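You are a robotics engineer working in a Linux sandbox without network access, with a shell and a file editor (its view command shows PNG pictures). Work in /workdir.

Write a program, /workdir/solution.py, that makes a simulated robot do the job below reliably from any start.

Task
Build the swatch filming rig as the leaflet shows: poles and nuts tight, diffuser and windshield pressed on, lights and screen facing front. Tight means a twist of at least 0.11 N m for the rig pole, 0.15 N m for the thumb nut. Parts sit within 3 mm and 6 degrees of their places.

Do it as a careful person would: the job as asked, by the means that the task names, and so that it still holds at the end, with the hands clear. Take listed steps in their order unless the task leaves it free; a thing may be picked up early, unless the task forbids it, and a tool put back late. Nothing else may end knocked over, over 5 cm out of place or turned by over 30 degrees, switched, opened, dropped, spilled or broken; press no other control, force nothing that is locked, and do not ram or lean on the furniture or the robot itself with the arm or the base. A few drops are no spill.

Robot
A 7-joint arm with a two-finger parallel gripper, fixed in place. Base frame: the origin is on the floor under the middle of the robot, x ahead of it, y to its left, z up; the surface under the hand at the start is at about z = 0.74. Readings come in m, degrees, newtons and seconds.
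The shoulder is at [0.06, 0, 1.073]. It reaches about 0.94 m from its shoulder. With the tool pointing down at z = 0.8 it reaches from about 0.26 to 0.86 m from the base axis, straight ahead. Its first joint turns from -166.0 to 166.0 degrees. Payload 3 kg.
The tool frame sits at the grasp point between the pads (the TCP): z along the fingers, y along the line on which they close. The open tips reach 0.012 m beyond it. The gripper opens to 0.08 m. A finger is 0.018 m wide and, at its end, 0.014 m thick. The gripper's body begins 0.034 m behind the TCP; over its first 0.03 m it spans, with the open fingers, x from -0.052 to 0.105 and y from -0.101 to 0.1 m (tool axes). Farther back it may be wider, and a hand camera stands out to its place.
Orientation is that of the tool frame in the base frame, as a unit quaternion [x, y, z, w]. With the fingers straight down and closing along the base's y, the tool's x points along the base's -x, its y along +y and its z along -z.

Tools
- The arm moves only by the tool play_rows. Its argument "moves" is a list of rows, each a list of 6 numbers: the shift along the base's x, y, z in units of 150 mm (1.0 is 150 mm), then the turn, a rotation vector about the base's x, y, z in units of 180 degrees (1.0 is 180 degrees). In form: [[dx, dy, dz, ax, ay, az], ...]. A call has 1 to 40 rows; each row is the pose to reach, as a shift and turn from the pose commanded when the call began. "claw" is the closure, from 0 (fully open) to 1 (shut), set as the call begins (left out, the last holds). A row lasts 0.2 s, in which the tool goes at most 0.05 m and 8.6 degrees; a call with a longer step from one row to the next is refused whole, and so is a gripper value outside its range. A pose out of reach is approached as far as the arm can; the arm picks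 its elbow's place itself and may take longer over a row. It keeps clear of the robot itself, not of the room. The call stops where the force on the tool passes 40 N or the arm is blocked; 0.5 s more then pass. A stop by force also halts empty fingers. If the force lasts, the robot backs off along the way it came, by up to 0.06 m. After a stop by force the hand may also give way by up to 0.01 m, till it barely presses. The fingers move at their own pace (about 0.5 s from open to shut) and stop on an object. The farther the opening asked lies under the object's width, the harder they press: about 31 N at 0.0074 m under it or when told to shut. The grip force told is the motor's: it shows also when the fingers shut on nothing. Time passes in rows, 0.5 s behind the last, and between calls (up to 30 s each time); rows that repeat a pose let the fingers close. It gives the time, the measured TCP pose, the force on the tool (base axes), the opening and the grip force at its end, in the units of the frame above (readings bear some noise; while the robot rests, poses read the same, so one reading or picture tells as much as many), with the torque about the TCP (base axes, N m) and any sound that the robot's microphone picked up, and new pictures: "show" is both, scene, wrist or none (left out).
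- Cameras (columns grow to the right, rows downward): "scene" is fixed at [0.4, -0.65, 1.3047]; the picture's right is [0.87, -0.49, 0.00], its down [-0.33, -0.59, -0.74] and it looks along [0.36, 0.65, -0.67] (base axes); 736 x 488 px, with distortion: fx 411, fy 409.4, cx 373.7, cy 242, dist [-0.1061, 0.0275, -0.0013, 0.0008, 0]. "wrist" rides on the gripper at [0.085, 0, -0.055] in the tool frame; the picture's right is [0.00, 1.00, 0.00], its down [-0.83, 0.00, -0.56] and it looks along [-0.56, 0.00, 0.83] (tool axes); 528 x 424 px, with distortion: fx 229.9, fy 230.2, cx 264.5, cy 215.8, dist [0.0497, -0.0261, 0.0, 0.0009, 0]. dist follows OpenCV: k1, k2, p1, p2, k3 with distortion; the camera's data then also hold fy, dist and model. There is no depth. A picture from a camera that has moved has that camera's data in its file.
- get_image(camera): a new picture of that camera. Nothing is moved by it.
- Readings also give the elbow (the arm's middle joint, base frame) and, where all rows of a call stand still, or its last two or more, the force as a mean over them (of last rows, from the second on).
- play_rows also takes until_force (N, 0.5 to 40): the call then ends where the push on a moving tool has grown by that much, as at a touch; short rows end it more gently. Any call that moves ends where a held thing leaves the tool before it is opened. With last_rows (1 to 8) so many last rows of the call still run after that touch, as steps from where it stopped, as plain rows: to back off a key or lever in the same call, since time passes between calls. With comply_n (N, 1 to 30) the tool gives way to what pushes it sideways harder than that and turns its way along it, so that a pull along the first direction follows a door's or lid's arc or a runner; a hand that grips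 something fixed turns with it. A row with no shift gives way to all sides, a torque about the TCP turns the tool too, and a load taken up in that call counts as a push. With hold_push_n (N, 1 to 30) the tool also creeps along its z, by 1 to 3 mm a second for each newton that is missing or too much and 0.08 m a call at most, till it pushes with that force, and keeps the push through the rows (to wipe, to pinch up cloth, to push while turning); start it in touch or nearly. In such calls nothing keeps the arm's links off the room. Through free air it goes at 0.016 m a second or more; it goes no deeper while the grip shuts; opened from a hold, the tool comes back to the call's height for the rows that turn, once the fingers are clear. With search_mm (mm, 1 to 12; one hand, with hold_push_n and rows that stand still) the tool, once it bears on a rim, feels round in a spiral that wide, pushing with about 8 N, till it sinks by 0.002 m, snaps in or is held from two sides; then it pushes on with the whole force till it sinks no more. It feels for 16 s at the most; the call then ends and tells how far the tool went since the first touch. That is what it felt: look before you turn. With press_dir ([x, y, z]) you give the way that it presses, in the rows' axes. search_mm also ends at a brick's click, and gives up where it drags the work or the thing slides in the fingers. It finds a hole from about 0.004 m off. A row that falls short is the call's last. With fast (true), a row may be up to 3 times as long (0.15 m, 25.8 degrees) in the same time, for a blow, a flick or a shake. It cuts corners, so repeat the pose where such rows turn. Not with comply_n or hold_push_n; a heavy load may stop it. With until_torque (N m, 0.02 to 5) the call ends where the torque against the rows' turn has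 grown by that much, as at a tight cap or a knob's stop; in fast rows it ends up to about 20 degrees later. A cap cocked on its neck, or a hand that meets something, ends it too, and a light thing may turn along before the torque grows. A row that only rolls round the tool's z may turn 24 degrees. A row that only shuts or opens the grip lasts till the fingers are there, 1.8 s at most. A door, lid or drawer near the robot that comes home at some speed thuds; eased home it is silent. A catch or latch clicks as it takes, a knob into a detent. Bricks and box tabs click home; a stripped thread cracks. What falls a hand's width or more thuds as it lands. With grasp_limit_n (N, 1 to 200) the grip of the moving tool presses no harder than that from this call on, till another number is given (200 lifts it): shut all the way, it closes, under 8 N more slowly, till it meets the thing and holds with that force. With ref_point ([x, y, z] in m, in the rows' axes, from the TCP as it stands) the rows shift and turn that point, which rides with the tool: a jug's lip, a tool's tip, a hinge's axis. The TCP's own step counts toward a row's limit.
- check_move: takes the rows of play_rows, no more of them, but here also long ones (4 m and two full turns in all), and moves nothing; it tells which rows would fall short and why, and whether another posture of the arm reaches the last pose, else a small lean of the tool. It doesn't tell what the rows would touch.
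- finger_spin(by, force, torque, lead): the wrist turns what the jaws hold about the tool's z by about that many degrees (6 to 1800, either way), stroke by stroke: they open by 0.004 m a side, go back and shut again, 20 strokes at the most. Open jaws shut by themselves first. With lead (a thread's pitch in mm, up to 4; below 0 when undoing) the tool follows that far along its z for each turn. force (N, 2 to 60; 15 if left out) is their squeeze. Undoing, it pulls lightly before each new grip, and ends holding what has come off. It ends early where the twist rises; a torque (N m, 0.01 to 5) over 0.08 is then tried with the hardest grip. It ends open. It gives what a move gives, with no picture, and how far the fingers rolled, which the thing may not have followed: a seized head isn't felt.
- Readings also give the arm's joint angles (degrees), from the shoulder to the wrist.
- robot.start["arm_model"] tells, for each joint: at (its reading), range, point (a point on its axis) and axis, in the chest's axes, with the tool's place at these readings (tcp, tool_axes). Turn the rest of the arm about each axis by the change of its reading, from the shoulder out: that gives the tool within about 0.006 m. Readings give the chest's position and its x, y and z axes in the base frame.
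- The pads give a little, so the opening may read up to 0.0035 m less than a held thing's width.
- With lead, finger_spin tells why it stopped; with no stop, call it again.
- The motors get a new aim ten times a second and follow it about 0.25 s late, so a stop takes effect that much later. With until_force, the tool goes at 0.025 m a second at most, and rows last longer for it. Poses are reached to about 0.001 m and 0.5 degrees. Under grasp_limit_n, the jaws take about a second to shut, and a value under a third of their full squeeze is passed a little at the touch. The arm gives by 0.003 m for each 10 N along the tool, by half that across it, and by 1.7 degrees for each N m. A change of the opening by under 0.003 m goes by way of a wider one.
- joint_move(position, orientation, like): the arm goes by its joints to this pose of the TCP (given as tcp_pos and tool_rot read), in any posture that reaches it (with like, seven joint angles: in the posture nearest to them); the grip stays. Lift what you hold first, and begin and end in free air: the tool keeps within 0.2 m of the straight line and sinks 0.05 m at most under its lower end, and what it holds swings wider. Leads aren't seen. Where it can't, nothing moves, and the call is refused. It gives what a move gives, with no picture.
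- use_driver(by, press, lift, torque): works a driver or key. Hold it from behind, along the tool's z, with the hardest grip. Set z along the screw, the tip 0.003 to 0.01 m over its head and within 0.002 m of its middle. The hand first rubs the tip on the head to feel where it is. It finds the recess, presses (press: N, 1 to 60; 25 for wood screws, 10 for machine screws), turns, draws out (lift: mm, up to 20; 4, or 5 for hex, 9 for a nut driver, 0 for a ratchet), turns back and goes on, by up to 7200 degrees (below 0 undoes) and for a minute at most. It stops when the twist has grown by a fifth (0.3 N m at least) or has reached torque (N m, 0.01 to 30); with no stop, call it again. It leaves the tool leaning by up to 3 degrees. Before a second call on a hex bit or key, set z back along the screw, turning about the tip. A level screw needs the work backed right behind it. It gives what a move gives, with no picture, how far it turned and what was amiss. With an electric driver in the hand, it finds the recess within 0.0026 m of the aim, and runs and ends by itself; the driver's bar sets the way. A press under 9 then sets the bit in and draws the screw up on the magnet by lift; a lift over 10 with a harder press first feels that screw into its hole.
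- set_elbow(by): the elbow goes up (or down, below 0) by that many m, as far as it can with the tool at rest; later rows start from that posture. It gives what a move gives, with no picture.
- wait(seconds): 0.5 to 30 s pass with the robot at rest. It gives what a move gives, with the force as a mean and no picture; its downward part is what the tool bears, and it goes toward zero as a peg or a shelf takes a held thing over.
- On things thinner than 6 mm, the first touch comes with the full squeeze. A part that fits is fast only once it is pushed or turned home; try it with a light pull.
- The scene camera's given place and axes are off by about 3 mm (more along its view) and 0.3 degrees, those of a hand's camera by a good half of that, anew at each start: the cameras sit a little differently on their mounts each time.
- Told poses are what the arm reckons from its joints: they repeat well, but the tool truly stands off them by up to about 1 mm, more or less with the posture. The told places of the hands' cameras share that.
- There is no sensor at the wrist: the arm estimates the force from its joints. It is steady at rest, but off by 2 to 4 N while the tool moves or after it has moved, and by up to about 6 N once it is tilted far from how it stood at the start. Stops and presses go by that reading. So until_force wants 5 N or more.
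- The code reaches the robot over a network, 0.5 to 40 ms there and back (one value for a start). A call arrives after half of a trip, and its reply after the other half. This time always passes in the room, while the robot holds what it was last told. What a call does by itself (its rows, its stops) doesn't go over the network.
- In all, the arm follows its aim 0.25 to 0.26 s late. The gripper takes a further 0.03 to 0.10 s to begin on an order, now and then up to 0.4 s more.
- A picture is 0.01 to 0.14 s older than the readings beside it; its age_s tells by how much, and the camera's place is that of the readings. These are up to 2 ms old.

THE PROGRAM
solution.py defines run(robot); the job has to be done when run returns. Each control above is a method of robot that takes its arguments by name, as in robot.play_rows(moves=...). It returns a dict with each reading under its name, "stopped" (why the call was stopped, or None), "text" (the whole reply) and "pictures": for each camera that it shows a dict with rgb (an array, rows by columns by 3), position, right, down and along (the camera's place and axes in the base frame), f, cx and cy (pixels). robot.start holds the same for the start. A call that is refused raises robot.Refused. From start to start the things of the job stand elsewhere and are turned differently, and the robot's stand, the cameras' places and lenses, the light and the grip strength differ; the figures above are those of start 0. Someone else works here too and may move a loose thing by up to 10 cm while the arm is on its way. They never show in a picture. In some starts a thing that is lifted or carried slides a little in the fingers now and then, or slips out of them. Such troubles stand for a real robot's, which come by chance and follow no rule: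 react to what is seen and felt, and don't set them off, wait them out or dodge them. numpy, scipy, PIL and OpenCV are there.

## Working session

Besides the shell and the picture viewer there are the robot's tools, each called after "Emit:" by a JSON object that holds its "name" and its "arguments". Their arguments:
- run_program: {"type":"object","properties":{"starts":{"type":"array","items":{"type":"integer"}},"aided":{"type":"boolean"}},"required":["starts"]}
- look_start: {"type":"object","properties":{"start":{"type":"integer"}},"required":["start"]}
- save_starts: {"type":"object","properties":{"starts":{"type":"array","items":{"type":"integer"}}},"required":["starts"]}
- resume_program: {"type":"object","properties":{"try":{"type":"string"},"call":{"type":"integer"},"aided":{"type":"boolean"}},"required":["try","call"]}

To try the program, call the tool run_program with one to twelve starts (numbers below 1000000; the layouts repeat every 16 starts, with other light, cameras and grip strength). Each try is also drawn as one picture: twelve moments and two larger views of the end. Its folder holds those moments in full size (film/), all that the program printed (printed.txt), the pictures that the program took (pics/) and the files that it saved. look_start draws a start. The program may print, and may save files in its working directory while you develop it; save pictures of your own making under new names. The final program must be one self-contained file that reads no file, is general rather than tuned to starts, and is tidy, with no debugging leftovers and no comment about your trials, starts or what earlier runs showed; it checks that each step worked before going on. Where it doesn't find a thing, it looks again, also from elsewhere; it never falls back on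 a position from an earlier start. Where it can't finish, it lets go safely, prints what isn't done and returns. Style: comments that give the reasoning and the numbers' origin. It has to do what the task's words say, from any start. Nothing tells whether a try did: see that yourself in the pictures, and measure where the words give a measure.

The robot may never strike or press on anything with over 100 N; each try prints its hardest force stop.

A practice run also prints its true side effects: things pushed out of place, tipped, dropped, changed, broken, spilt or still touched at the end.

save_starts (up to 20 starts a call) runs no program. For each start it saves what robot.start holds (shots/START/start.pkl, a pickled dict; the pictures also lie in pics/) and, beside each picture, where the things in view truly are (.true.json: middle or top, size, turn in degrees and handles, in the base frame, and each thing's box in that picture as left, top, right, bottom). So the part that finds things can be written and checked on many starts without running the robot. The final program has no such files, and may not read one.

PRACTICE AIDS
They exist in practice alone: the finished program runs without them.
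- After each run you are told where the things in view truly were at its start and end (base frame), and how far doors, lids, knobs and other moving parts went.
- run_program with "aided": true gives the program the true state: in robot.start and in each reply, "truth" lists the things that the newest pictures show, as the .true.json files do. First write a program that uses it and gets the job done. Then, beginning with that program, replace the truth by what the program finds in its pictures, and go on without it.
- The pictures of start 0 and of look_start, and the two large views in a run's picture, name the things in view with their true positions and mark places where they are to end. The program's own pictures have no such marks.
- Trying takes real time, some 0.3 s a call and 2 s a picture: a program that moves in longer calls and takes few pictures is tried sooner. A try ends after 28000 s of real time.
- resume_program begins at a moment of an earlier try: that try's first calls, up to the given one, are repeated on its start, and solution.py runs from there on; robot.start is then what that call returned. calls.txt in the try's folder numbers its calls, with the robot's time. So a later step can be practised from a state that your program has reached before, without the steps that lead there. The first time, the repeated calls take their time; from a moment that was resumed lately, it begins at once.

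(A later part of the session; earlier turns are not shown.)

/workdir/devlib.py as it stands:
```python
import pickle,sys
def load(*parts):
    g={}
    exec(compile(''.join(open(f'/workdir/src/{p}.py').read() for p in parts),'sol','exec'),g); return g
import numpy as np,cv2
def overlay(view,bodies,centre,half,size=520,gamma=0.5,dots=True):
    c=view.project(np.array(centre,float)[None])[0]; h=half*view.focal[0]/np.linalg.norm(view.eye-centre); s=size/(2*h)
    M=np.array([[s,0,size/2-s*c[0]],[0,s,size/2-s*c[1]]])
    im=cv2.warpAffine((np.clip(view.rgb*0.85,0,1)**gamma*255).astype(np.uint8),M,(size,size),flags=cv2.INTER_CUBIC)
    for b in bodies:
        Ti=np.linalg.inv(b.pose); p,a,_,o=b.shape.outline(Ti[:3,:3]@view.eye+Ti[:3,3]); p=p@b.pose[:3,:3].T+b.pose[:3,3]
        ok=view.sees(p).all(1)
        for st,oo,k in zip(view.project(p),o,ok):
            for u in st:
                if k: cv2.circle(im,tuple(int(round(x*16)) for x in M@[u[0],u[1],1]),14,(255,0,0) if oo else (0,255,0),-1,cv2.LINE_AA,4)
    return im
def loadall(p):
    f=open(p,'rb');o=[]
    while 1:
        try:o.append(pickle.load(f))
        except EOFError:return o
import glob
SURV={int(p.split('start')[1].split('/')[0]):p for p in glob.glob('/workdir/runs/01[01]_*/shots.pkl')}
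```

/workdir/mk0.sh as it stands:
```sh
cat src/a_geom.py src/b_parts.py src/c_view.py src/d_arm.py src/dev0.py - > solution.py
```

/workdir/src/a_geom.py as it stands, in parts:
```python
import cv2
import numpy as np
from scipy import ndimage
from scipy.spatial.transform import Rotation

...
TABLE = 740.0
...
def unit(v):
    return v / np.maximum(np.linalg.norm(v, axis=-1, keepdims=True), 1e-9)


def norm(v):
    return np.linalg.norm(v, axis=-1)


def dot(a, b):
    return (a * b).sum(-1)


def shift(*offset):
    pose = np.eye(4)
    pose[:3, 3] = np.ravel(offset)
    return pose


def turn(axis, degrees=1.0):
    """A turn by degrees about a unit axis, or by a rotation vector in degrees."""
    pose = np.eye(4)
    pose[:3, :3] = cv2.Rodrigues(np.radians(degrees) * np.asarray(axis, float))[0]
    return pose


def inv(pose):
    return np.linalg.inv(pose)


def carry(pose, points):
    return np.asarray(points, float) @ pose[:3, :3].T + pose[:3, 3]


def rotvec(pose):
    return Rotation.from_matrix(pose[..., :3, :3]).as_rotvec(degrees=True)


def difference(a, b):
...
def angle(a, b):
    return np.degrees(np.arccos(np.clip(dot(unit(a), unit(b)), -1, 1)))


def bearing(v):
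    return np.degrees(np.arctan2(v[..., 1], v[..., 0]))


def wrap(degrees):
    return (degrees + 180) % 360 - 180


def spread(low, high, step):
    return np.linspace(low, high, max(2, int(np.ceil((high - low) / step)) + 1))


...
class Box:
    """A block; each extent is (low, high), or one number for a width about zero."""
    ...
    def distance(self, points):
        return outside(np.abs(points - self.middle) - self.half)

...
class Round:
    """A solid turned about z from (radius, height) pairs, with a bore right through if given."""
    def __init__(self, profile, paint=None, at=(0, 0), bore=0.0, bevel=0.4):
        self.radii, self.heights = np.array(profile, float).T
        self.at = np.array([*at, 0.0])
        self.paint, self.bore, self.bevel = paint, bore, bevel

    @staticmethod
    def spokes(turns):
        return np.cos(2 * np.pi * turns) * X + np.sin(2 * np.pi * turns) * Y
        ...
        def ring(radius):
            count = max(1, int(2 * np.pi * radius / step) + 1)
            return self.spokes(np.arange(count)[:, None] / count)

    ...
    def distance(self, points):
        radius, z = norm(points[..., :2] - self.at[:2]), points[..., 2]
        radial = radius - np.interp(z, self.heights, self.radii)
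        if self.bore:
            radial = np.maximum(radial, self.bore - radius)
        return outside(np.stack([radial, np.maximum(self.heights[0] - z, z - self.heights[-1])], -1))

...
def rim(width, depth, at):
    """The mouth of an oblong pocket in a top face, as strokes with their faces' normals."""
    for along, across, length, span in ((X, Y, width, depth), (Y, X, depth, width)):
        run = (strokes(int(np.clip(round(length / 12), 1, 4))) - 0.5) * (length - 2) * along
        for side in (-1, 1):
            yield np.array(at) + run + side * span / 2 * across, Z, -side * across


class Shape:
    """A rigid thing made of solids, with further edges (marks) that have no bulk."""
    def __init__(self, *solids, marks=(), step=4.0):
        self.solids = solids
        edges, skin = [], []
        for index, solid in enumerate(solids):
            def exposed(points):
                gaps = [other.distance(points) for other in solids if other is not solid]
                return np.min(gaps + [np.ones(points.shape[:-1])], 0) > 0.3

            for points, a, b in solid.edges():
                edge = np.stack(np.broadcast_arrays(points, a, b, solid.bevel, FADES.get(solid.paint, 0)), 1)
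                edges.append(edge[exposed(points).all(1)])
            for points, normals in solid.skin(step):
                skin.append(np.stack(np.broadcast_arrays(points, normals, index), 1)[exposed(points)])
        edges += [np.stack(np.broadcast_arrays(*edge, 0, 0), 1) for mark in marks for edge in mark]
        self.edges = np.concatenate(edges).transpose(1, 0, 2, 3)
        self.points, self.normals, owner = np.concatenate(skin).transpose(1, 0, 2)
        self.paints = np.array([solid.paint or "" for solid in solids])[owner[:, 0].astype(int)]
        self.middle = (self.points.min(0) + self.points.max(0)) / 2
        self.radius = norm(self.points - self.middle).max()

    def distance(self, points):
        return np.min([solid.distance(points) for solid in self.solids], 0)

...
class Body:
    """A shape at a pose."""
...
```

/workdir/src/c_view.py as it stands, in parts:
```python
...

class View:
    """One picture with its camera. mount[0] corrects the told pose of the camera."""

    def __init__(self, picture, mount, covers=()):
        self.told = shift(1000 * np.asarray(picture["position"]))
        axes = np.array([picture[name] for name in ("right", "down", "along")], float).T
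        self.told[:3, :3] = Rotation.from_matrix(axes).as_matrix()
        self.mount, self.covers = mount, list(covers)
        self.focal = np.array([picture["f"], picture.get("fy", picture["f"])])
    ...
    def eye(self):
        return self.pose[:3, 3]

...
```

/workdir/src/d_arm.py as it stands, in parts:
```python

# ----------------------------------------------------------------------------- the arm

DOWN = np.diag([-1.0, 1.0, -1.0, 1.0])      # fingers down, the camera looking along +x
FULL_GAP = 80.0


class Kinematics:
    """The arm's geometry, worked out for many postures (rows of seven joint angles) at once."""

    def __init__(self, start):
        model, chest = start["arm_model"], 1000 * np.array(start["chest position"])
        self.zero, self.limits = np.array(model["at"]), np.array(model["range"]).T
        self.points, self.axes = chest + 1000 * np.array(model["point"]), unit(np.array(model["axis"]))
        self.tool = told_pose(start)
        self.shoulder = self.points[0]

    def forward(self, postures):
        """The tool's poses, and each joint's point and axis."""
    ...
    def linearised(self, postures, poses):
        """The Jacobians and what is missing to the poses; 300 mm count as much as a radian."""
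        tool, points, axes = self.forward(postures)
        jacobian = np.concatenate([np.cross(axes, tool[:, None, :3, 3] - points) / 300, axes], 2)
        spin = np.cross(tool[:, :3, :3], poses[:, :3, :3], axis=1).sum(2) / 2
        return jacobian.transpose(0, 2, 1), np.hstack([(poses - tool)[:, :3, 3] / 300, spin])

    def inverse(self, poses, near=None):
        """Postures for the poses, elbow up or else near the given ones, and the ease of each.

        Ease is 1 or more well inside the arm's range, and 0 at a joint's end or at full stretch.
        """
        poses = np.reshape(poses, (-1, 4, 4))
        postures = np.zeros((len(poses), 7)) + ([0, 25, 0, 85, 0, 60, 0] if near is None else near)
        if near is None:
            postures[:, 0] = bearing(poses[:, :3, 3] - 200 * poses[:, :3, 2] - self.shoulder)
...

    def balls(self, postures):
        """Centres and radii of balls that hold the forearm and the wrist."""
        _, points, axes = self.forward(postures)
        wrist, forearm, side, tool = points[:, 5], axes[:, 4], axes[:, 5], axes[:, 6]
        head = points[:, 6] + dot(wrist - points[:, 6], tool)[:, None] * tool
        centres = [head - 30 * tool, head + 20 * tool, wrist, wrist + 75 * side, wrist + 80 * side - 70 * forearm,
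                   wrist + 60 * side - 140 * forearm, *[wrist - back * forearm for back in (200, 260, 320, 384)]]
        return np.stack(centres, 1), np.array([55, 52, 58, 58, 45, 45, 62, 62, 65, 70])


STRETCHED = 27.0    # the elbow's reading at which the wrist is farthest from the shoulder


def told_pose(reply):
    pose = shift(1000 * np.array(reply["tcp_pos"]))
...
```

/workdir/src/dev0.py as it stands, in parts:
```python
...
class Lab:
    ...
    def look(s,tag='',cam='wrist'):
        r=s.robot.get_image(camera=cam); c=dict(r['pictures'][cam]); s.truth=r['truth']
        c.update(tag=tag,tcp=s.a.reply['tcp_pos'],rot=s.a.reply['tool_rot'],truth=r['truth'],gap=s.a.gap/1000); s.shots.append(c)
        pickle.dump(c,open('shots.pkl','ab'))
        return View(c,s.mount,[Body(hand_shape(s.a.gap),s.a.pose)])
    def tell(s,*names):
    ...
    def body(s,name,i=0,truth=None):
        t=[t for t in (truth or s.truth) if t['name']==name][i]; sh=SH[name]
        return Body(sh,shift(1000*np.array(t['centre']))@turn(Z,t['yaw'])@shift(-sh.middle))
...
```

View /workdir/pics/a.png

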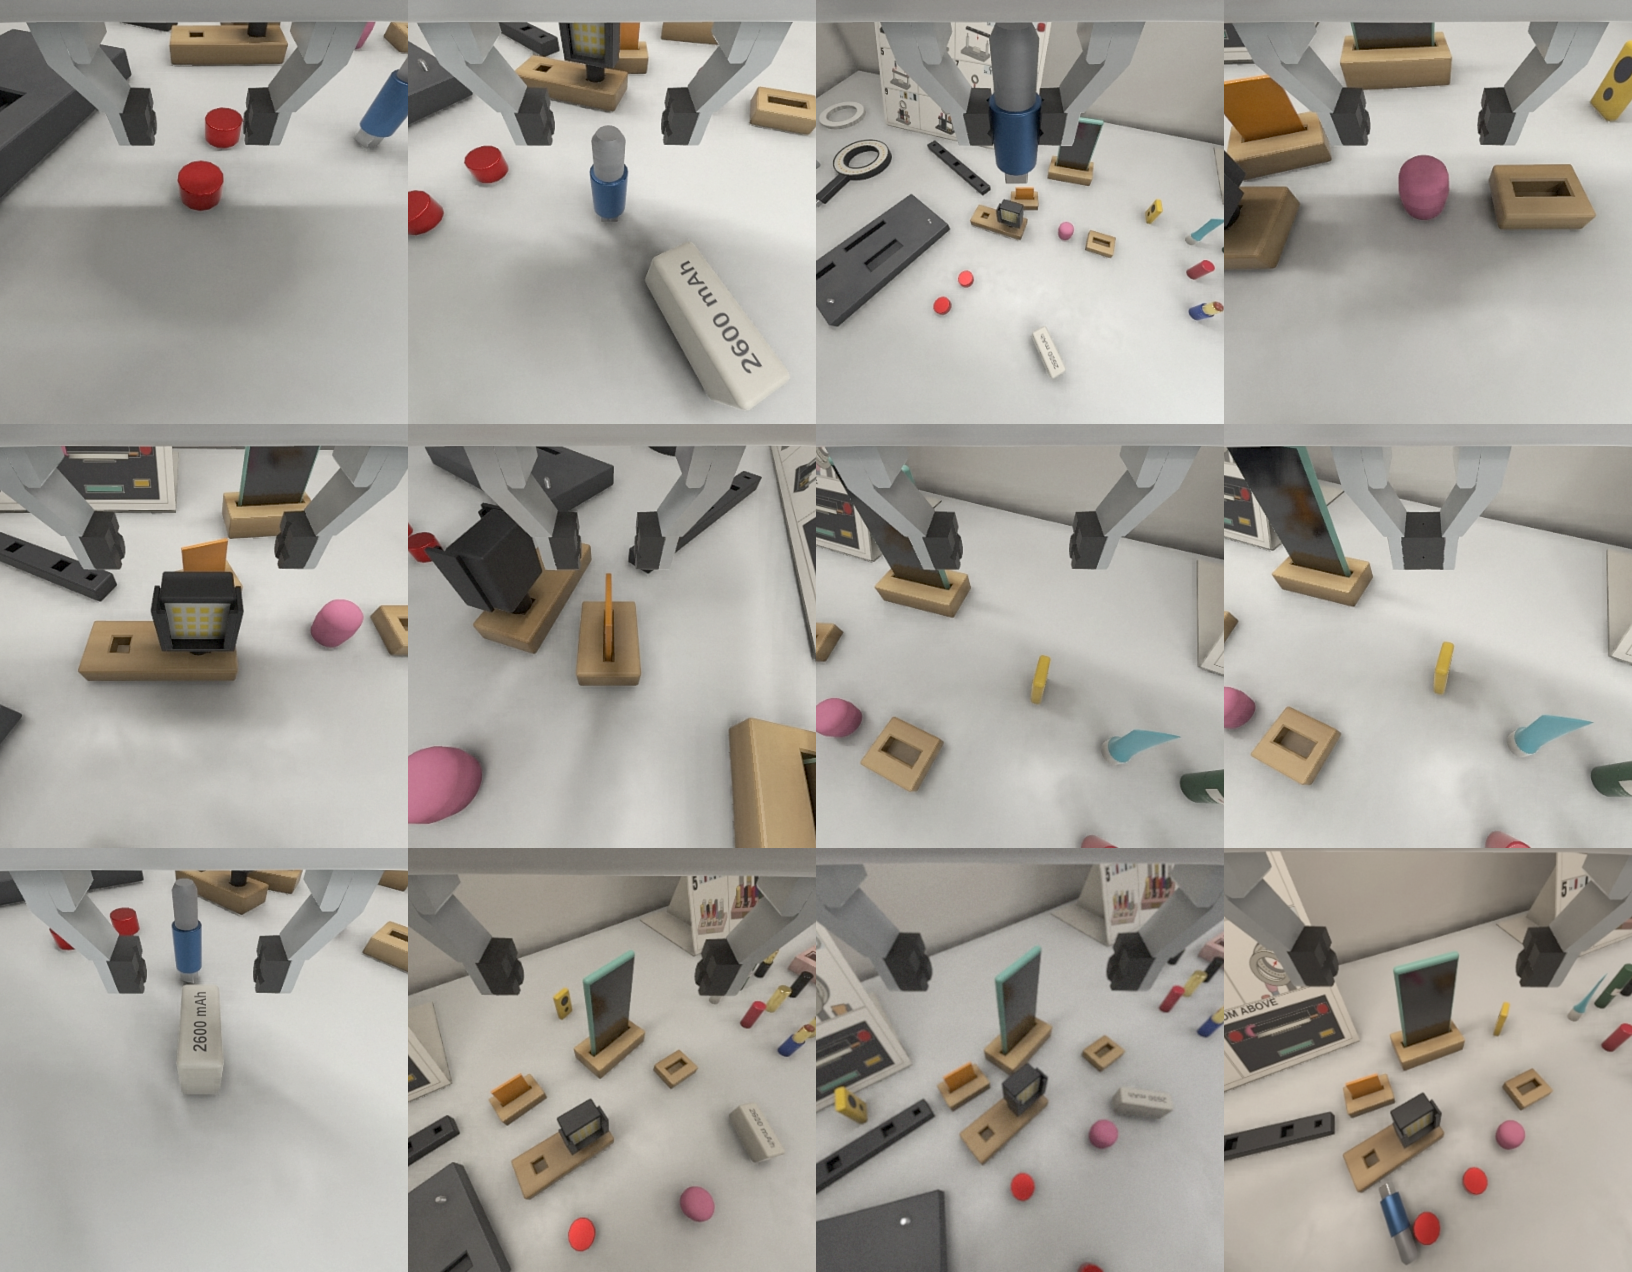

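```bash
cd /workdir && python3 - <<'E'
import re
s=open('src/a_geom.py').read()
s=s.replace('''        self.paint, self.bore, self.bevel = paint, bore, bevel
''','''        self.paint, self.bore, self.bevel = paint, bore, bevel
        self.low, self.high = (self.at + side * self.radii.max() * (X + Y) + self.heights[end] * Z
                               for side, end in ((-1, 0), (1, -1)))
''')
s=s.replace('''def carry(pose, points):
    return np.asarray(points, float) @ pose[:3, :3].T + pose[:3, 3]
''','''def carry(pose, points):
    return np.asarray(points, float) @ pose[:3, :3].T + pose[:3, 3]


def carry_each(poses, points):
    """The points as carried by each of the poses: an array of poses by 3 by points."""
    return poses[:, :3, :3] @ points.T + poses[:, :3, 3:]
''')
s=s.replace('''        self.radius = norm(self.points - self.middle).max()
''','''        self.radius = norm(self.points - self.middle).max()
        self.bounds = np.array([(solid.low, solid.high) for solid in solids])
        self.corners = np.array([c for box in self.bounds for c in itertools.product(*box.T)])
''')
s=s.replace('import cv2\n','import functools\nimport itertools\nfrom collections import namedtuple\n\nimport cv2\n')
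open('src/a_geom.py','w').write(s)
E
cat > src/b_parts.py <<'E'


# ----------------------------------------------------------------------------- the kit
# Sizes are measured on close pictures of the parts. A part's x runs to the right and its y to
# the back as the leaflet draws it, z up from its lowest face; the two rings have z along the
# direction in which they shine.

# Where a part may be pinched: closing axis, width there, points between the pads, reluctance.
Grip = namedtuple("Grip", "axis width anchors cost", defaults=[0.0])
# How a part may be found: the axis that points up, and how high it stands in which holder.
Rest = namedtuple("Rest", "up height holder", defaults=[0.0, None])


class Kind(Shape):
    """A kind of part. turns: in how many turns about z it fits alike. steady: how it may be set down."""

    def __init__(self, name, *solids, rests=(Rest(Z),), steady=(), grips=(), turns=1, **more):
        super().__init__(*solids, **more)
        self.name, self.rests, self.steady, self.grips = name, rests, steady, grips
        self.alike = np.array([turn(Z, 360 * k / turns) for k in range(turns)])

    def resting(self, up, height=0.0):
        """Its pose when it rests over the base frame's origin with the given axis up."""
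        pose = turn(X, 180) if up[2] < 0 else turn(np.cross(up, Z), 90)
        x, y, _ = carry(pose, self.middle)
        return shift(-x, -y, TABLE + height - carry(pose, self.points)[:, 2].min()) @ pose


def rests(*ups):
    return [Rest(up) for up in ups]


DECK = 24.0                     # height of the foot's top
STUD_X, STUD_Y = 95.0, 30.0     # the foot's two studs
POLE_BODY = 75.0
BAR_TOP = 16.0
SOCKET_X = 60.0                 # the bar's outer sockets; a third lies between them
PEG, PEG_LENGTH = 11.4, 12.0    # the square peg of the microphone and both lights
RING_PEG_END = 147.0            # from the ring light's centre
ROUND = 24                      # the turns in which a round part is tried

PARTS_BLOCK = Shape(Box((-83, 27), 44, (-6, 12), "wood"))
FILTER_HOLDER = Shape(Box(60, 40, (-4, 14), "wood"))
PHONE_STAND = Shape(Box(100, 46, (-6, 20), "wood"))
REMOTE_HOLDER = Shape(Box(50, 40, (-4, 12), "wood"))

FOOT = Kind(
    "rig foot", Box(230, 120, (0, DECK), "dark", 1.0),
    *[Round([(3, DECK), (3, 32), (2.2, 33)], at=(x, STUD_Y)) for x in (-STUD_X, STUD_X)],
    marks=[rim(62, 25, (0, 20, DECK - 0.5)), rim(76, 11, (0, -40, DECK - 0.5)), rim(32, 12, (80, -30, DECK - 0.5))],
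    step=6)
POLE = Kind(
    "rig pole", Round([(11, 0), (11, POLE_BODY)], "metal"), Round([(3, POLE_BODY), (3, 98), (2, 99)]),
    rests=rests(Z, X), steady=[Z], turns=ROUND, grips=[Grip(Y, 22, [66 * Z, 52 * Z])])
BATTERY = Kind(
    "battery pack", Box(60, 23, (0, 34), "white", 1.0), rests=rests(Z, Y, X), steady=[Z], turns=2,
    grips=[Grip(Y, 23, [20 * Z]), Grip(X, 60, [20 * Z], 0.5)])
BAR = Kind(
    "cross bar", Box(220, 26, (0, BAR_TOP), "dark", 1.0),
    marks=[rim(12.5, 12.5, (x, 0, BAR_TOP - 0.5)) for x in (-SOCKET_X, 0, SOCKET_X)],
    rests=rests(Z, -Z, Y), steady=[Z, Y], turns=2,
    grips=[Grip(Y, 26, [8 * Z]), Grip(Y, 26, [(-30, 0, 8), (30, 0, 8)], 1.0)])
NUT = Kind(
    "thumb nut", Round([(12.9, 0), (12.9, 15)], "red"), rests=rests(Z, -Z, X), steady=[Z, X], turns=ROUND,
    grips=[Grip(Y, 25.5, [7.5 * Z])])
MICROPHONE = Kind(
    "microphone", Box(PEG, PEG, (0, PEG_LENGTH), bevel=0.5), Round([(10.4, PEG_LENGTH), (10.4, 44)], "blue"),
    Round([(7.9, 44), (7.9, 63), (5, 68)], "metal"), rests=[Rest(Z), Rest(X), Rest(Z, 6)], steady=[Z], turns=4,
    grips=[Grip(turn(Z, by)[:3, 0], 20.8, [34 * Z]) for by in range(0, 90, 15)])
FILL_LIGHT = Kind(
    "fill light", Box(PEG, PEG, (0, PEG_LENGTH), bevel=0.5), Round([(8.5, PEG_LENGTH), (8.5, 30)]),
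    Box(39.6, (-8.2, 13.8), (30, 70), "dark", 1.0),
    *[Box((20 * side, 23 * side), (-16, 2), (30, 70), "dark", 0.4) for side in (-1, 1)],
    *[Box((16.3 * side, 20 * side), (-16, -13), (30, 70), "dark", 0.4) for side in (-1, 1)],
    Box(40, (-16, -8), (30, 33), "dark", 0.4),
    rests=[Rest(Z, 6, PARTS_BLOCK), *rests(-Y, Y, X, -X, -Z, Z)], steady=[-Y, Y],
    grips=[Grip(X, 46, [(0, -6, 54)]), Grip(Z, 40, [(0, 3, 50)], 9)][:1])
FILTER = Kind(
    "colour filter", Box(38, 3, (0, 50), "orange", 0.3), rests=[Rest(Z, 4, FILTER_HOLDER), Rest(Y)], steady=[Y],
    turns=2, grips=[Grip(Y, 3, [42 * Z]), Grip(X, 38, [42 * Z], 2.0)])
WINDSHIELD = Kind(
    "foam windshield", Round([(12, 0), (13, 3), (14.2, 17), (13.2, 28), (9, 33.5), (1, 35)], "pink"),
    rests=rests(Z, X), steady=[Z], turns=ROUND, grips=[Grip(Y, 28, [17 * Z])])
RING_LIGHT = Kind(
    "ring light", Round([(62, 0), (62, 18)], "dark", bore=40),
    Box(22, (PEG_LENGTH - RING_PEG_END, -60), (1, 17), "dark"),
    Box(PEG, (-RING_PEG_END, PEG_LENGTH - RING_PEG_END), (9 - PEG / 2, 9 + PEG / 2), bevel=0.5),
    Round([(60, 18), (60, 18.5)], "cream", bore=40.5, bevel=0), rests=rests(Z, -Z), steady=[Z, -Z],
    grips=[Grip(X, 22, [(0, -78, 9), (0, -90, 9)]), Grip(X, 22, [(-51, 0, 9), (51, 0, 9)], 1.0)])
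DIFFUSER = Kind(
    "diffuser ring", Round([(59, 0), (59, 11)], "white", bore=41), steady=[Z], turns=ROUND,
    grips=[Grip(X, 18, [(50, 0, 5.5)])])
REMOTE = Kind(
    "shutter remote", Box(30, 9, (0, 50), "yellow"),
    rests=[Rest(Z), Rest(Z, 4, REMOTE_HOLDER), *rests(-Y, Y, X, -X)], steady=[Z],
    grips=[Grip(X, 30, [36 * Z]), Grip(Y, 9.5, [40 * Z], 1.0)])
PHONE = Kind(
    "phone", Box(74, 9, (0, 146), "phone", 1.0), rests=[Rest(Z, 6, PHONE_STAND), *rests(-Y, Y)], steady=[-Y],
    grips=[Grip(X, 74, [125 * Z, 105 * Z]), Grip(Y, 9, [125 * Z], 1.0)])

# The leaflet is a board that leans back by 30 degrees; its frame lies in the board.
LEAFLET = Shape(Box(420, (0, 3), (0, 304), bevel=0), step=8)
LEANING = shift(0, 0, TABLE + 1.5) @ turn(X, -30)
E
python3 - <<'E'
s=open('/workdir/src/c_view.py').read()
a=s.index('# ------'); b=s.index('class View')
s=s[:a]+'''# ----------------------------------------------------------------------------- pictures

'''+s[b:]
open('/workdir/src/c_view.py','w').write(s)
s=open('/workdir/src/d_arm.py').read()
s=s.replace('''

STRETCHED = 27.0    # the elbow's reading at which the wrist is farthest from the shoulder
''','')
s=s.replace('''FULL_GAP = 80.0
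''','''FULL_GAP = 80.0
STRETCHED = 27.0                            # the elbow's reading when the wrist is farthest out


@functools.cache
def hand_shape(gap):
    """The hand in the tool frame: four blocks for the fingers, then the body, camera and flange."""
    fingers = [Box(width, (side * (gap / 2 + inner), side * (gap / 2 + outer)), z)
               for width, inner, outer, z in ((18, 0, 15, (-6, 12)), (21, 6, 25, (-34, -6))) for side in (-1, 1)]
    return Shape(*fingers, Box(34, 204, (-50, -34)), Box(54, 208, (-100, -50)), Box((-52, 0), 44, (-100, -44)),
                 Box((68, 112), 44, (-90, -44)), Box((0, 85), 30, (-105, -70)), Box((-88, 45), 90, (-165, -100)),
                 step=100)
''')
open('/workdir/src/d_arm.py','w').write(s)
E
sed -i 's/hand_shape(s.a.gap)/hand_shape(round(s.a.gap))/' src/dev0.py
cat > src/e_plan.py <<'E'


# ----------------------------------------------------------------------------- planning

SLACK = 6.0         # room between each open finger and the part
BACK_OFF = 25.0     # the last stretch of an approach runs along the fingers
AMPLE = 25.0        # more clearance than this earns nothing

Grasps = namedtuple("Grasps", "poses width cost")
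Transfer = namedtuple("Transfer", "cost grasp width posture target")


def opening(width):
    return int(min(FULL_GAP, round(width + 2 * SLACK)))


@functools.cache
def grasps_of(kind):
    """Tool poses in a part's frame: every grip from all round its closing axis, at several depths."""
    pad = np.array([(x, 0, z) for x in spread(-8, 8, 2) for z in spread(-5, 11, 2)])
    found = []
    for grip in kind.grips:
        sides = [side for across in (Z, np.cross(Z, grip.axis)) for side in (across, -across)]
        poses = []
        for tilt, anchor in itertools.product(np.arange(0, 360, 7.5), grip.anchors):
            ahead = turn(grip.axis, tilt)[:3, 2]
            lifts = [0 * Z] + [by * up for up in sides if dot(up, ahead) < -0.55 for by in (3, 6, 8.5, 11)]
            for lift, closing in itertools.product(lifts, (grip.axis, -grip.axis)):
                poses.append(shift(anchor + lift - 3 * ahead))
                poses[-1][:3, :3] = np.stack([np.cross(closing, ahead), closing, ahead], 1)
        poses = np.array(poses)
        hand = hand_shape(round(grip.width))
        poses = poses[gaps_to(poses, hand.bounds[2:], kind.points).min(1) > 1.9]
        pressed = [kind.distance(carry_each(poses, pad + side * (grip.width / 2 - 1.2) * Y).transpose(0, 2, 1)) < 0
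                   for side in (-1, 1)]
        cover = np.min(np.sum(pressed, 2), 0)
        cover = cover / cover.max()
        found += [(pose, grip.width, grip.cost + 3 * (1 - share) ** 2)
                  for pose, share in zip(poses, cover) if share > 0.3]
    return Grasps(*map(np.array, zip(*found)))


def gaps_to(poses, bounds, points):
    """How far the points keep from each of the boxes that ride on each pose (up to a few cm)."""
    gaps = np.full((len(poses), len(bounds)), 2 * AMPLE, np.float32)
    middles, halves = bounds.mean(1).astype(np.float32), (bounds[:, 1] - bounds[:, 0]).astype(np.float32) / 2
    points = points.astype(np.float32)
    for first in range(0, len(poses), 24):
        part = poses[first:first + 24]
        back = inv(part).astype(np.float32)
        centres, extents = carry_each(part, middles), np.abs(part[:, :3, :3]) @ halves.T + AMPLE + 6
        lows, highs = (centres - extents).min(0).T, (centres + extents).max(0).T
        for k, (middle, half) in enumerate(zip(middles, halves)):
            near = points[((points > lows[k]) & (points < highs[k])).all(1)]
            if len(near):
                excess = np.abs(carry_each(back, near) - middle[:, None]) - half[:, None]
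                gaps[first:first + 24, k] = excess.max(1).min(1)
    return gaps


def thinned(points, step):
    return points[np.unique((points // step).astype(int), axis=0, return_index=True)[1]]


class Room:
    """What the arm has to keep clear of: the table, the bodies on it and the walls."""

    def __init__(self, kinematics, bodies, walls, clutter=np.zeros((0, 3))):
        self.kinematics, self.walls = kinematics, walls
        points = np.concatenate([body.points for body in bodies] + [clutter])
        self.points = thinned(points[np.argsort(-points[:, 2])], 5)

    def box_gaps(self, poses, shape):
        corners = carry_each(poses, shape.corners).reshape(len(poses), 3, -1, 8)
        gaps = gaps_to(poses, shape.bounds, self.points)
        for normal, offset in self.walls:
            gaps = np.minimum(gaps, offset - np.einsum("c,ncbk->nbk", normal, corners).max(2))
        return gaps, corners[:, 2].min(2) - TABLE

    def clearance(self, poses, postures, gap, held=None):
        """The room to spare about hand and arm, after allowing for how well each bit is known."""
        gaps, heights = self.box_gaps(poses, hand_shape(gap))
        # The fingers are near the camera and near what was measured, so less will do for them.
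        spare = [2 * gaps[:, :4].min(1) - 3, 25 * (heights[:, :4].min(1) - 1.2),
                 gaps[:, 4:].min(1) - 6, 2 * heights[:, 4:].min(1) - 8]
        centres, radii = self.kinematics.balls(postures)
        high = self.points[self.points[:, 2] > (centres[..., 2] - radii).min() - AMPLE]
        if len(high):
            spare.append((KDTree(high).query(centres, distance_upper_bound=100)[0] - radii).min(1))
        spare += [(offset - centres @ normal - radii).min(1) for normal, offset in [(-Z, -TABLE), *self.walls]]
        if held is not None:
            spare.append(np.min(self.box_gaps(poses @ held.pose, held.shape), (0, 2)) - 2)
        return np.minimum(np.min(spare, 0), AMPLE)

    def costs(self, poses, gap):
        """How awkward it is to open or shut the fingers at each pose, and the postures for it."""
        costs, postures = np.full(len(poses), np.inf), np.zeros((len(poses), 7))
        tilt = angle(poses[:, :3, 2], -Z)
        lowest = (poses[:, 2, :3] @ hand_shape(gap).corners.T).min(1) + poses[:, 2, 3]
        left = np.flatnonzero((tilt < 76) & (lowest > TABLE + 1.2))
        if len(left):
            postures[left], ease = self.kinematics.inverse(poses[left])
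            left, ease = left[ease > 0.2], ease[ease > 0.2]
        spare = np.full(len(left), AMPLE)
        for back, up in ((0, 0), (BACK_OFF, 0), (BACK_OFF, 50)):
            if len(left):
                there = shift(up * Z) @ poses[left] @ shift(-back * Z)
                near, easy = self.kinematics.inverse(there, postures[left])
                ease, spare = np.minimum(ease, easy), np.minimum(spare, self.clearance(there, near, gap))
                keep = (ease > 0.2) & (spare > 0)
                left, ease, spare = left[keep], ease[keep], spare[keep]
        if len(left):
            camera_low = np.maximum(-poses[left, 2, 0], 0)
            costs[left] = (4 * (1 - np.minimum(ease, 1)) ** 2 + 4 * (1 - spare / AMPLE) ** 3
                           + 0.5 * (tilt[left] / 45) ** 2 + camera_low)
        return costs, postures

    def grasp_costs(self, kind, pose, loose, upright=False):
        """For each grasp of a part at a pose: its cost, and the best tool pose and posture among those alike."""
        grasps = grasps_of(kind)
        poses = pose @ kind.alike[:, None] @ grasps.poses
        costs, postures = np.full(poses.shape[:2], np.inf), np.zeros(poses.shape[:2] + (7,))
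        usable = np.abs(poses[..., 2, 1]) < 0.05 if loose else np.ones(poses.shape[:2], bool)
        if upright:
            usable &= (poses[..., 2, 2] < -0.999) & (norm(grasps.poses[:, :2, 3]) < 0.1)
        for width in set(grasps.width):
            chosen = usable & (grasps.width == width)
            costs[chosen], postures[chosen] = self.costs(poses[chosen], opening(width))
        best = costs.argmin(0), np.arange(costs.shape[1])
        return costs[best] + grasps.cost / 2, poses[best], postures[best]

    def route(self, start, start_posture, end, end_posture, gap, held=None):
        """The lowest clear way between two poses, as (pose, posture) stops for moves by the joints."""
        def raised(pose, posture, level):
            inward = unit((self.kinematics.shoulder - pose[:3, 3]) * (X + Y))
            poses = np.array([shift((level - pose[2, 3]) * Z + by * inward) @ pose for by in (0, 30, 60, 100, -50)])
            postures, ease = self.kinematics.inverse(poses, posture)
            return [(p, q) for p, q, e in zip(poses, postures, ease) if e > 0.15 and level > pose[2, 3] + 10][:1]

        best = -np.inf, None
        for level in np.arange(min(start[2, 3], end[2, 3]), TABLE + 560, 40):
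            stops = [(start, start_posture), *raised(start, start_posture, level),
                     *raised(end, end_posture, level), (end, end_posture)]
            path = np.concatenate([np.linspace(a, b, 2 + int(np.abs((b - a) / [1, 1, 2, 1, 3, 3, 6]).max() / 1.2))
                                   for (_, a), (_, b) in zip(stops, stops[1:])])
            poses = self.kinematics.forward(path)[0]
            spare = self.clearance(poses, path, gap, held)
            # Near its ends a way can't have more room than the ends have.
            wanted = np.min([np.full(len(path), AMPLE - 5)] + [
                spare[k] - 3 + 0.15 * norm(poses[:, :3, 3] - poses[k, :3, 3]) for k in (0, -1)], 0)
            margin = (spare - wanted).min()
            if margin >= 0:
                return stops[1:]
            if margin > best[0] and spare.min() > min(spare[0], spare[-1], 3) - 3:
                best = margin, stops[1:]
        return best[1]


def plan_transfer(room, later_room, part, goal, upright, spots):
    """The next pick on the cheapest way to a goal, by way of the table if one grasp won't do both ends."""
    kind = part.shape
    grasps = grasps_of(kind)
    pick, poses, postures = room.grasp_costs(kind, part.pose, True)
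    place = later_room.grasp_costs(kind, goal, False, upright)[0]

    def transfer(onward, target):
        k = (pick + onward).argmin()
        return Transfer((pick + onward)[k], inv(part.pose) @ poses[k], grasps.width[k], postures[k], target)

    regrasp = 3.0
    best, stages = transfer(place, None), []
    for spot, up in itertools.product(spots, kind.steady):
        if best.cost <= pick.min() + place.min() + regrasp + 1.5:
            break
        for yaw in range(0, 360 // (len(kind.alike) if up[2] else 1), 30):
            pose = shift(*spot, 0) @ turn(Z, yaw) @ kind.resting(up)
            if room.box_gaps(pose[None], kind)[0].min() > 12:
                down = room.grasp_costs(kind, pose, True)[0]
                again = down if later_room is room else later_room.grasp_costs(kind, pose, True)[0]
                stages.append((pose, down, again, (again + place).min() + regrasp))
        for pose, down, again, onward in stages:
            onward = min(onward, *[(again + other[1]).min() + regrasp + other[3] for other in stages])
            best = min(best, transfer(down + onward, pose), key=lambda option: option.cost)
    return best
E
sed -i 's/^from scipy.spatial.transform import Rotation/from scipy.spatial import KDTree\nfrom scipy.spatial.transform import Rotation/' src/a_geom.py
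cat > t6.py <<'E'
from devlib import *; import time
globals().update(load('a_geom','b_parts','c_view','d_arm','e_plan'))
np.set_printoptions(precision=2,suppress=True,linewidth=200)
K=Kinematics(pickle.load(open('shots/0/start.pkl','rb')))
W=pickle.load(open('worlds.pkl','rb'))
KINDS={k.name:k for k in globals().values() if isinstance(k,Kind)}
def world(i):
    B=[]
    for t in W[i]:
        T=shift(1000*np.array(t['centre']))@turn(Z,t['yaw'])
        if t['name'] in KINDS:
            k=KINDS[t['name']]
            if t['tilt']>45: T=shift(1000*np.array(t['centre']))@turn(Z,-127)@turn(Y,90)
            B.append(Body(k,T@shift(-k.middle)))
            if k.rests[0].holder: B.append(Body(k.rests[0].holder,B[-1].pose))
        if t['name']=='leaflet': T[2,3]=0; B.append(Body(LEAFLET,T@shift(0,-96.5,0)@LEANING))
        if t['name']=='remote rest': B.append(Body(REMOTE_HOLDER,T@shift(0,0,-4)))
    return B
def goals(f):
    bar=f@shift(0,30,99); ring=bar@shift(0,0,151)@turn(X,90)@shift(0,0,-9)
    return [(POLE,f@shift(-95,30,24)),(POLE,f@shift(95,30,24)),(BATTERY,f@shift(0,20,10)),(BAR,bar),(NUT,bar@shift(-95,0,16)),(NUT,bar@shift(95,0,16)),(FILL_LIGHT,bar@shift(60,0,4)),(MICROPHONE,bar@shift(-60,0,4)),(FILTER,bar@shift(60,-10.5,37)),(WINDSHIELD,bar@shift(-60,0,48)),(RING_LIGHT,ring),(DIFFUSER,ring@shift(0,0,18.5)),(REMOTE,f@shift(80,-30,10)),(PHONE,f@shift(0,-40,6))]
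if __name__=='__main__':
  t=time.time(); print({n:len(grasps_of(k).cost) for n,k in KINDS.items() if k.grips},time.time()-t)
  for i in map(int,sys.argv[1:]):
    B=world(i); f=[b for b in B if b.shape is FOOT][0].pose; done=[]
    out=f'L{i}: '
    for k,g in goals(f):
        p=[b for b in B if b.shape is k and b not in done][0]; t=time.time()
        R=Room(K,[b for b in B if b is not p],[])
        tr=plan_transfer(R,R,p,g,k in(POLE,NUT),[])
        a=R.grasp_costs(k,p.pose,True)[0].min() if tr.cost>4 else 0; c=R.grasp_costs(k,g,False,k in(POLE,NUT))[0].min() if tr.cost>4 else 0
        out+=f"{k.name.split()[-1][:4] if 'light' not in k.name else k.name[:4]} {tr.cost:.1f}/{angle((p.pose@tr.grasp)[:3,2],-Z):.0f}°/w{tr.width:.0f}"+(f"[{a:.1f}+{c:.1f}]" if tr.cost>4 else '')+f" {time.time()-t:.0f}s; "
        p.pose=g; done.append(p)
    print(out,flush=True)
E
(python3 t6.py 0 1 2 3 4 5 6 > o1.txt 2>&1 &); python3 t6.py 7 8 9 10 12 13 14; sleep 5; cat o1.txt
```

```text
{'rig pole': 698, 'battery pack': 1136, 'cross bar': 592, 'thumb nut': 540, 'microphone': 3096, 'fill light': 471, 'colour filter': 804, 'foam windshield': 516, 'ring light': 949, 'diffuser ring': 196, 'shutter remote': 1002, 'phone': 806} 2.3961968421936035
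L7: pole 0.0/0°/w22 4s; pole 0.0/0°/w22 4s; pack 5.7/45°/w60[0.0+3.4] 1s; bar 2.6/22°/w26 1s; nut inf/180°/w26[3.6+0.9] 1s; nut 3.5/0°/w26 1s; fill 0.2/0°/w46 0s; micr 6.8/38°/w21[0.1+0.0] 6s; filt 2.4/0°/w3 1s; wind 0.2/7°/w28 5s; ring 5.0/15°/w22[0.1+1.1] 1s; ring 4.2/15°/w18[0.3+2.5] 2s; remo inf/180°/w30[inf+1.1] 1s; phon 1.8/60°/w74 1s; 
L8: pole 0.1/0°/w22 4s; pole 0.0/0°/w22 4s; pack inf/180°/w23[0.0+inf] 1s; bar 4.5/8°/w26[3.7+0.0] 1s; nut 2.0/0°/w26 1s; nut 2.3/0°/w26 1s; fill 0.3/7°/w46 0s; micr 0.0/0°/w21 5s; filt 2.1/0°/w3 1s; wind 0.2/7°/w28 5s; ring 4.4/23°/w22[0.6+1.3] 1s; ring 4.3/15°/w18[0.2+3.0] 2s; remo inf/180°/w30[inf+1.0] 1s; phon 1.9/30°/w74 1s; 
L9: pole 0.0/0°/w22 4s; pole 0.0/0°/w22 5s; pack 6.3/38°/w60[0.0+5.5] 1s; bar inf/180°/w26[inf+0.0] 1s; nut 1.6/0°/w26 1s; nut inf/180°/w26[0.7+0.9] 2s; fill 1.7/45°/w46 0s; micr 0.0/0°/w21 4s; filt 3.8/7°/w3 1s; wind 0.1/7°/w28 4s; ring inf/180°/w22[0.6+1.3] 1s; ring 4.9/23°/w18[0.2+2.6] 2s; remo 3.8/30°/w30 0s; phon inf/128°/w74[2.0+1.2] 1s; 
L10: pole 0.0/0°/w22 4s; pole 0.0/0°/w22 4s; pack 4.5/45°/w60[0.0+3.4] 1s; bar 2.4/15°/w26 1s; nut 2.0/0°/w26 1s; nut 1.7/0°/w26 1s; fill 0.0/0°/w46 0s; micr 0.4/7°/w21 4s; filt 6.5/8°/w38[1.5+1.4] 1s; wind 0.1/7°/w28 5s; ring inf/180°/w22[0.1+1.3] 1s; ring inf/180°/w18[0.2+2.5] 2s; remo inf/180°/w30[1.3+1.3] 1s; phon 1.9/30°/w74 1s; 
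L12: pole 0.4/0°/w22 4s; pole 0.0/0°/w22 5s; pack inf/180°/w23[0.0+3.9] 1s; bar 3.2/15°/w26 1s; nut 1.6/0°/w26 1s; nut 1.7/0°/w26 1s; fill 0.0/0°/w46 0s; micr 0.0/0°/w21 4s; filt 5.0/0°/w3[3.0+1.4] 1s; wind 0.1/7°/w28 4s; ring inf/180°/w22[0.0+1.3] 1s; ring 4.9/23°/w18[0.2+3.3] 2s; remo inf/180°/w30[inf+1.0] 1s; phon 1.9/38°/w74 1s; 
L13: pole 0.0/0°/w22 4s; pole 0.0/0°/w22 4s; pack 6.5/38°/w60[0.0+3.4] 1s; bar 3.6/0°/w26 1s; nut 1.6/0°/w26 1s; nut 4.1/0°/w26[1.5+0.9] 2s; fill 0.4/7°/w46 0s; micr 0.4/15°/w21 4s; filt 3.6/8°/w3 1s; wind 0.2/7°/w28 5s; ring 5.0/15°/w22[0.0+1.1] 1s; ring 4.5/23°/w18[0.4+2.7] 2s; remo inf/180°/w30[1.7+1.3] 1s; phon 1.8/60°/w74 1s; 
L14: pole 0.1/0°/w22 4s; pole 0.0/0°/w22 5s; pack inf/180°/w23[0.0+inf] 1s; bar inf/180°/w26[inf+0.0] 1s; nut 2.7/0°/w26 1s; nut 1.6/0°/w26 1s; fill 1.3/22°/w46 0s; micr 0.1/0°/w21 4s; filt 3.3/7°/w3 1s; wind 0.2/7°/w28 4s; ring 4.2/23°/w22[0.0+1.1] 1s; ring 5.5/22°/w18[0.2+2.7] 2s; remo inf/180°/w30[inf+4.0] 1s; phon 6.8/22°/w74[0.4+6.3] 1s; 
{'rig pole': 698, 'battery pack': 1136, 'cross bar': 592, 'thumb nut': 540, 'microphone': 3096, 'fill light': 471, 'colour filter': 804, 'foam windshield': 516, 'ring light': 949, 'diffuser ring': 196, 'shutter remote': 1002, 'phone': 806} 2.886174440383911
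L0: pole 0.0/0°/w22 3s; pole 2.5/0°/w22 3s; pack 5.4/45°/w60[0.1+3.4] 2s; bar 1.2/22°/w26 1s; nut 2.6/0°/w26 1s; nut 4.1/0°/w26[0.3+3.4] 2s; fill 0.4/30°/w46 0s; micr 0.0/0°/w21 5s; filt 2.7/0°/w3 1s; wind 0.1/7°/w28 5s; ring 3.1/15°/w22 1s; ring 4.5/15°/w18[0.4+2.4] 2s; remo inf/180°/w30[0.2+1.3] 1s; phon 1.8/60°/w74 1s; 
L1: pole 0.0/0°/w22 4s; pole 0.0/0°/w22 4s; pack inf/180°/w23[1.7+inf] 1s; bar 3.1/0°/w26 0s; nut 1.6/0°/w26 1s; nut 4.0/0°/w26[0.7+0.9] 2s; fill 3.2/0°/w46 0s; micr 0.0/0°/w21 4s; filt 3.5/7°/w3 1s; wind 1.4/22°/w28 4s; ring 3.4/23°/w22 0s; ring 4.3/15°/w18[0.2+2.4] 2s; remo inf/180°/w30[3.2+1.0] 1s; phon 1.9/30°/w74 1s; 
L2: pole 0.0/0°/w22 4s; pole 0.0/0°/w22 4s; pack 8.7/38°/w60[0.0+3.4] 1s; bar 1.9/22°/w26 1s; nut 1.6/0°/w26 1s; nut 1.6/0°/w26 1s; fill 0.0/0°/w46 0s; micr 0.3/0°/w21 4s; filt 4.9/23°/w3[1.4+1.4] 1s; wind 0.2/7°/w28 5s; ring 5.2/15°/w22[0.0+1.1] 1s; ring 5.2/22°/w18[1.2+2.8] 2s; remo 3.5/52°/w30 0s; phon 2.0/52°/w74 1s; 
L3: pole inf/142°/w22[0.1+inf] 7s; pole 0.0/0°/w22 4s; pack 4.3/45°/w60[0.2+3.4] 1s; bar 1.3/15°/w26 1s; nut inf/180°/w26[1.2+inf] 1s; nut 1.6/0°/w26 1s; fill 0.0/0°/w46 0s; micr 9.2/7°/w21[3.9+0.4] 5s; filt 3.5/8°/w3 1s; wind 0.4/22°/w28 4s; ring 3.8/15°/w22 0s; ring 4.2/15°/w18[0.2+2.8] 2s; remo inf/180°/w30[0.9+1.0] 1s; phon 1.8/60°/w74 1s; 
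L4: pole 0.2/0°/w22 4s; pole 0.0/0°/w22 3s; pack 7.3/38°/w60[0.0+3.4] 1s; bar 1.5/7°/w26 0s; nut 2.9/0°/w26 1s; nut inf/180°/w26[inf+0.9] 1s; fill 0.0/0°/w46 0s; micr 0.6/0°/w21 3s; filt 2.0/0°/w3 1s; wind 0.2/7°/w28 4s; ring 3.8/15°/w22 0s; ring 4.2/15°/w18[0.2+2.4] 2s; remo inf/180°/w30[0.0+1.0] 1s; phon 3.3/30°/w74 0s; 
L5: pole 0.0/0°/w22 4s; pole 0.0/0°/w22 4s; pack 4.3/45°/w60[0.0+3.4] 1s; bar 3.7/0°/w26 0s; nut 1.7/0°/w26 1s; nut 1.6/0°/w26 1s; fill 0.3/7°/w46 0s; micr 0.5/0°/w21 4s; filt 3.5/7°/w3 1s; wind 0.2/7°/w28 5s; ring 5.2/15°/w22[0.3+1.1] 1s; ring 4.2/15°/w18[0.2+2.8] 2s; remo inf/180°/w30[5.1+1.1] 1s; phon 1.8/60°/w74 1s; 
L6: pole 0.0/0°/w22 4s; pole 0.0/0°/w22 4s; pack inf/180°/w23[0.1+inf] 1s; bar inf/180°/w26[inf+0.0] 1s; nut 2.3/0°/w26 1s; nut inf/180°/w26[3.4+0.9] 1s; fill 0.0/0°/w46 0s; micr 0.0/0°/w21 4s; filt 3.4/0°/w3 1s; wind 0.2/7°/w28 4s; ring inf/180°/w22[0.1+1.5] 1s; ring 4.6/23°/w18[0.2+2.5] 2s; remo inf/180°/w30[0.1+2.1] 1s; phon 1.9/30°/w74 1s; 
```

```bash
cd /workdir && python3 - <<'E'
s=open('src/d_arm.py').read()
a=s.index('    def inverse('); b=s.index('    def balls')
s=s[:a]+'''    def follow(self, poses, near, spared=()):
        """Postures for the poses, near the given ones, and the ease of each.

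        Ease is 1 or more well inside the arm's range, 0 at a joint's end or at full stretch,
        and -1 out of reach. The spared joints move only as far as they must.
        """
        poses = np.reshape(poses, (-1, 4, 4))
        postures = np.zeros((len(poses), 7)) + near
        tool = self.forward(postures)[0]
        postures[:, 6] += bearing((tool.transpose(0, 2, 1) @ poses)[:, :2, 0])
        give = np.where(np.isin(np.arange(7), spared), 0.05, 1)[:, None]
        busy = np.arange(len(poses))
        for _ in range(25):
            jacobian, error = self.linearised(postures[busy], poses[busy])
            back = give * jacobian.transpose(0, 2, 1)
            step = np.degrees(back @ np.linalg.solve(jacobian @ back + 2e-3 * np.eye(6), error[..., None]))[..., 0]
            postures[busy] += step / np.maximum(np.abs(step).max(1, keepdims=True) / 20, 1)
            postures[:, :6] = np.clip(postures[:, :6], *self.limits[:, :6])
            postures[:, 3] = np.maximum(postures[:, 3], STRETCHED)
            busy = busy[norm(error) > 2e-4]
            if not len(busy):
                break
        middle = self.limits[:, 6].mean()
        postures[:, 6] = middle + wrap(postures[:, 6] - middle)
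        reached = np.abs(self.forward(postures)[0] - poses).max(1) @ [40, 40, 40, 1] < 0.8
        room = np.minimum(postures - self.limits[0], self.limits[1] - postures).min(1)
        return postures, np.where(reached, np.minimum(room / 20, (postures[:, 3] - STRETCHED) / 30), -1)

    def inverse(self, poses):
        """Postures and their ease: elbow up where that will do, else with the forearm rolled."""
        poses = np.reshape(poses, (-1, 4, 4))
        wrist = poses[:, :3, 3] - 207 * poses[:, :3, 2] - self.shoulder
        toward = np.outer(bearing(wrist), np.eye(7)[0])
        postures, ease = self.follow(poses, toward + [0, 25, 0, 85, 0, 60, 0], [2])
        for side, seed in itertools.product((-1, 1), ([-30, 25, 40, 130, 60, 40, 0], [-30, 15, 40, 120, 130, 50, 0])):
            hard = np.flatnonzero((ease < 0.6) & (norm(wrist) < 720))
            if len(hard):
                rolled, easy = self.follow(poses[hard], toward[hard] + np.multiply(seed, [side, 1] * 3 + [1]), [4])
                easy = np.minimum(easy, 0.8 - np.abs(rolled[:, 2]) / 300)
                better = easy > ease[hard]
                postures[hard[better]], ease[hard[better]] = rolled[better], easy[better]
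        return postures, ease

'''+s[b:]
open('src/d_arm.py','w').write(s)
s=open('src/e_plan.py').read()
s=s.replace('self.kinematics.inverse(there, postures[left])','self.kinematics.follow(there, postures[left])').replace('self.kinematics.inverse(poses, posture)','self.kinematics.follow(poses, posture)')
open('src/e_plan.py','w').write(s)
E
cat > t5.py <<'E'
from t6 import *
P=[shift(r,0,z)@turn(Y,-t)@DOWN for r,z in((330,830),(400,790),(450,900),(580,790),(620,900),(800,900)) for t in(0,30,60,90)]
t=time.time(); q,e=K.inverse(P*50); print(time.time()-t)
for a,b,c in list(zip(P,q,e)): print(a[:3,3],angle(a[:3,2],-Z).round(),b.round(),c.round(2),K.forward(b[None])[1][0,3].round())
E
python3 t5.py
```

```text
0.4008193016052246
[330.   0. 830.] 0.0 [-62. -32.  86. 172.  74.  34. -48.] 0.09 [  55.  183. 1344.]
[330.   0. 830.] 30.0 [  0.  11.  -0. 174.  -0. -33.  -0.] -1.0 [ 200.   -0. 1368.]
[330.   0. 830.] 60.0 [ -0.  36.   0. 174.  -0. -33.  -0.] -1.0 [ 311.   -1. 1282.]
[330.   0. 830.] 90.0 [ -0.  40.   0. 174.  -0. -33.  -0.] -1.0 [ 326.   -1. 1263.]
[400.   0. 790.] 0.0 [ 44.  13. -33. 162.  45.  10. -33.] 0.6 [ 191.   65. 1365.]
[400.   0. 790.] 30.0 [  56.   17.  -46.  156.  164.   19. -149.] 0.0 [ 192.   88. 1359.]
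[400.   0. 790.] 60.0 [  97.   52.  -55.  169. -164.   56. -125.] 0.0 [  93.  285. 1229.]
[400.   0. 790.] 90.0 [ -27.   46.    8.  169.  155.  120. -199.] 0.26 [ 318. -119. 1234.]
[450.   0. 900.] 0.0 [ -0.  -8.  -0. 158.   0.  30.  -0.] 0.81 [  97.   -0. 1398.]
[450.   0. 900.] 30.0 [ -60.  -12.   75.  156.  122.    3. -104.] 0.55 [ 108.   77. 1387.]
[450.   0. 900.] 60.0 [ -0.  16.  -0. 174.  -0. -33.  -0.] -1.0 [ 227.   -0. 1354.]
[450.   0. 900.] 90.0 [ -0.  24.   0. 174.  -0. -33.  -0.] -1.0 [ 265.   -0. 1327.]
[580.   0. 790.] 0.0 [ -0.  26.   0. 132.   0.  22.  -0.] 2.08 [ 271.   -0. 1322.]
[580.   0. 790.] 30.0 [  31.   32.  -23.  126.  138.    7. -122.] 0.72 [ 275.   91. 1302.]
[580.   0. 790.] 60.0 [ -0.  42.   0. 152.  -0. -33.  -0.] -1.0 [ 334.   -0. 1251.]
[580.   0. 790.] 90.0 [  48.   50.  -34.  145. -158.   88. -153.] 0.32 [ 285.  182. 1223.]
[620.   0. 900.] 0.0 [ -0.  16.   0. 125.   0.  39.  -0.] 2.44 [ 226.   -0. 1354.]
[620.   0. 900.] 30.0 [ -0.  14.   0. 143.  -0.  -8.  -0.] 1.27 [ 218.   -0. 1359.]
[620.   0. 900.] 60.0 [  74.   38.  -68.  137.  164.   33. -131.] 0.0 [ 193.  191. 1303.]
[620.   0. 900.] 90.0 [  69.   43.  -58.  146. -164.   71. -148.] 0.0 [ 216.  204. 1275.]
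[800.   0. 900.] 0.0 [-0. 45.  0. 77.  0. 58. -0.] 1.66 [ 342.   -0. 1239.]
[800.   0. 900.] 30.0 [ -0.  36.   0. 105.   0.   9.  -0.] 2.12 [ 313.   -0. 1280.]
[800.   0. 900.] 60.0 [  26.   42.  -27.   95.  161.   14. -143.] 0.15 [ 316.   84. 1258.]
[800.   0. 900.] 90.0 [  54.   64.  -57.  108. -164.   52. -139.] 0.0 [ 294.  205. 1173.]
```

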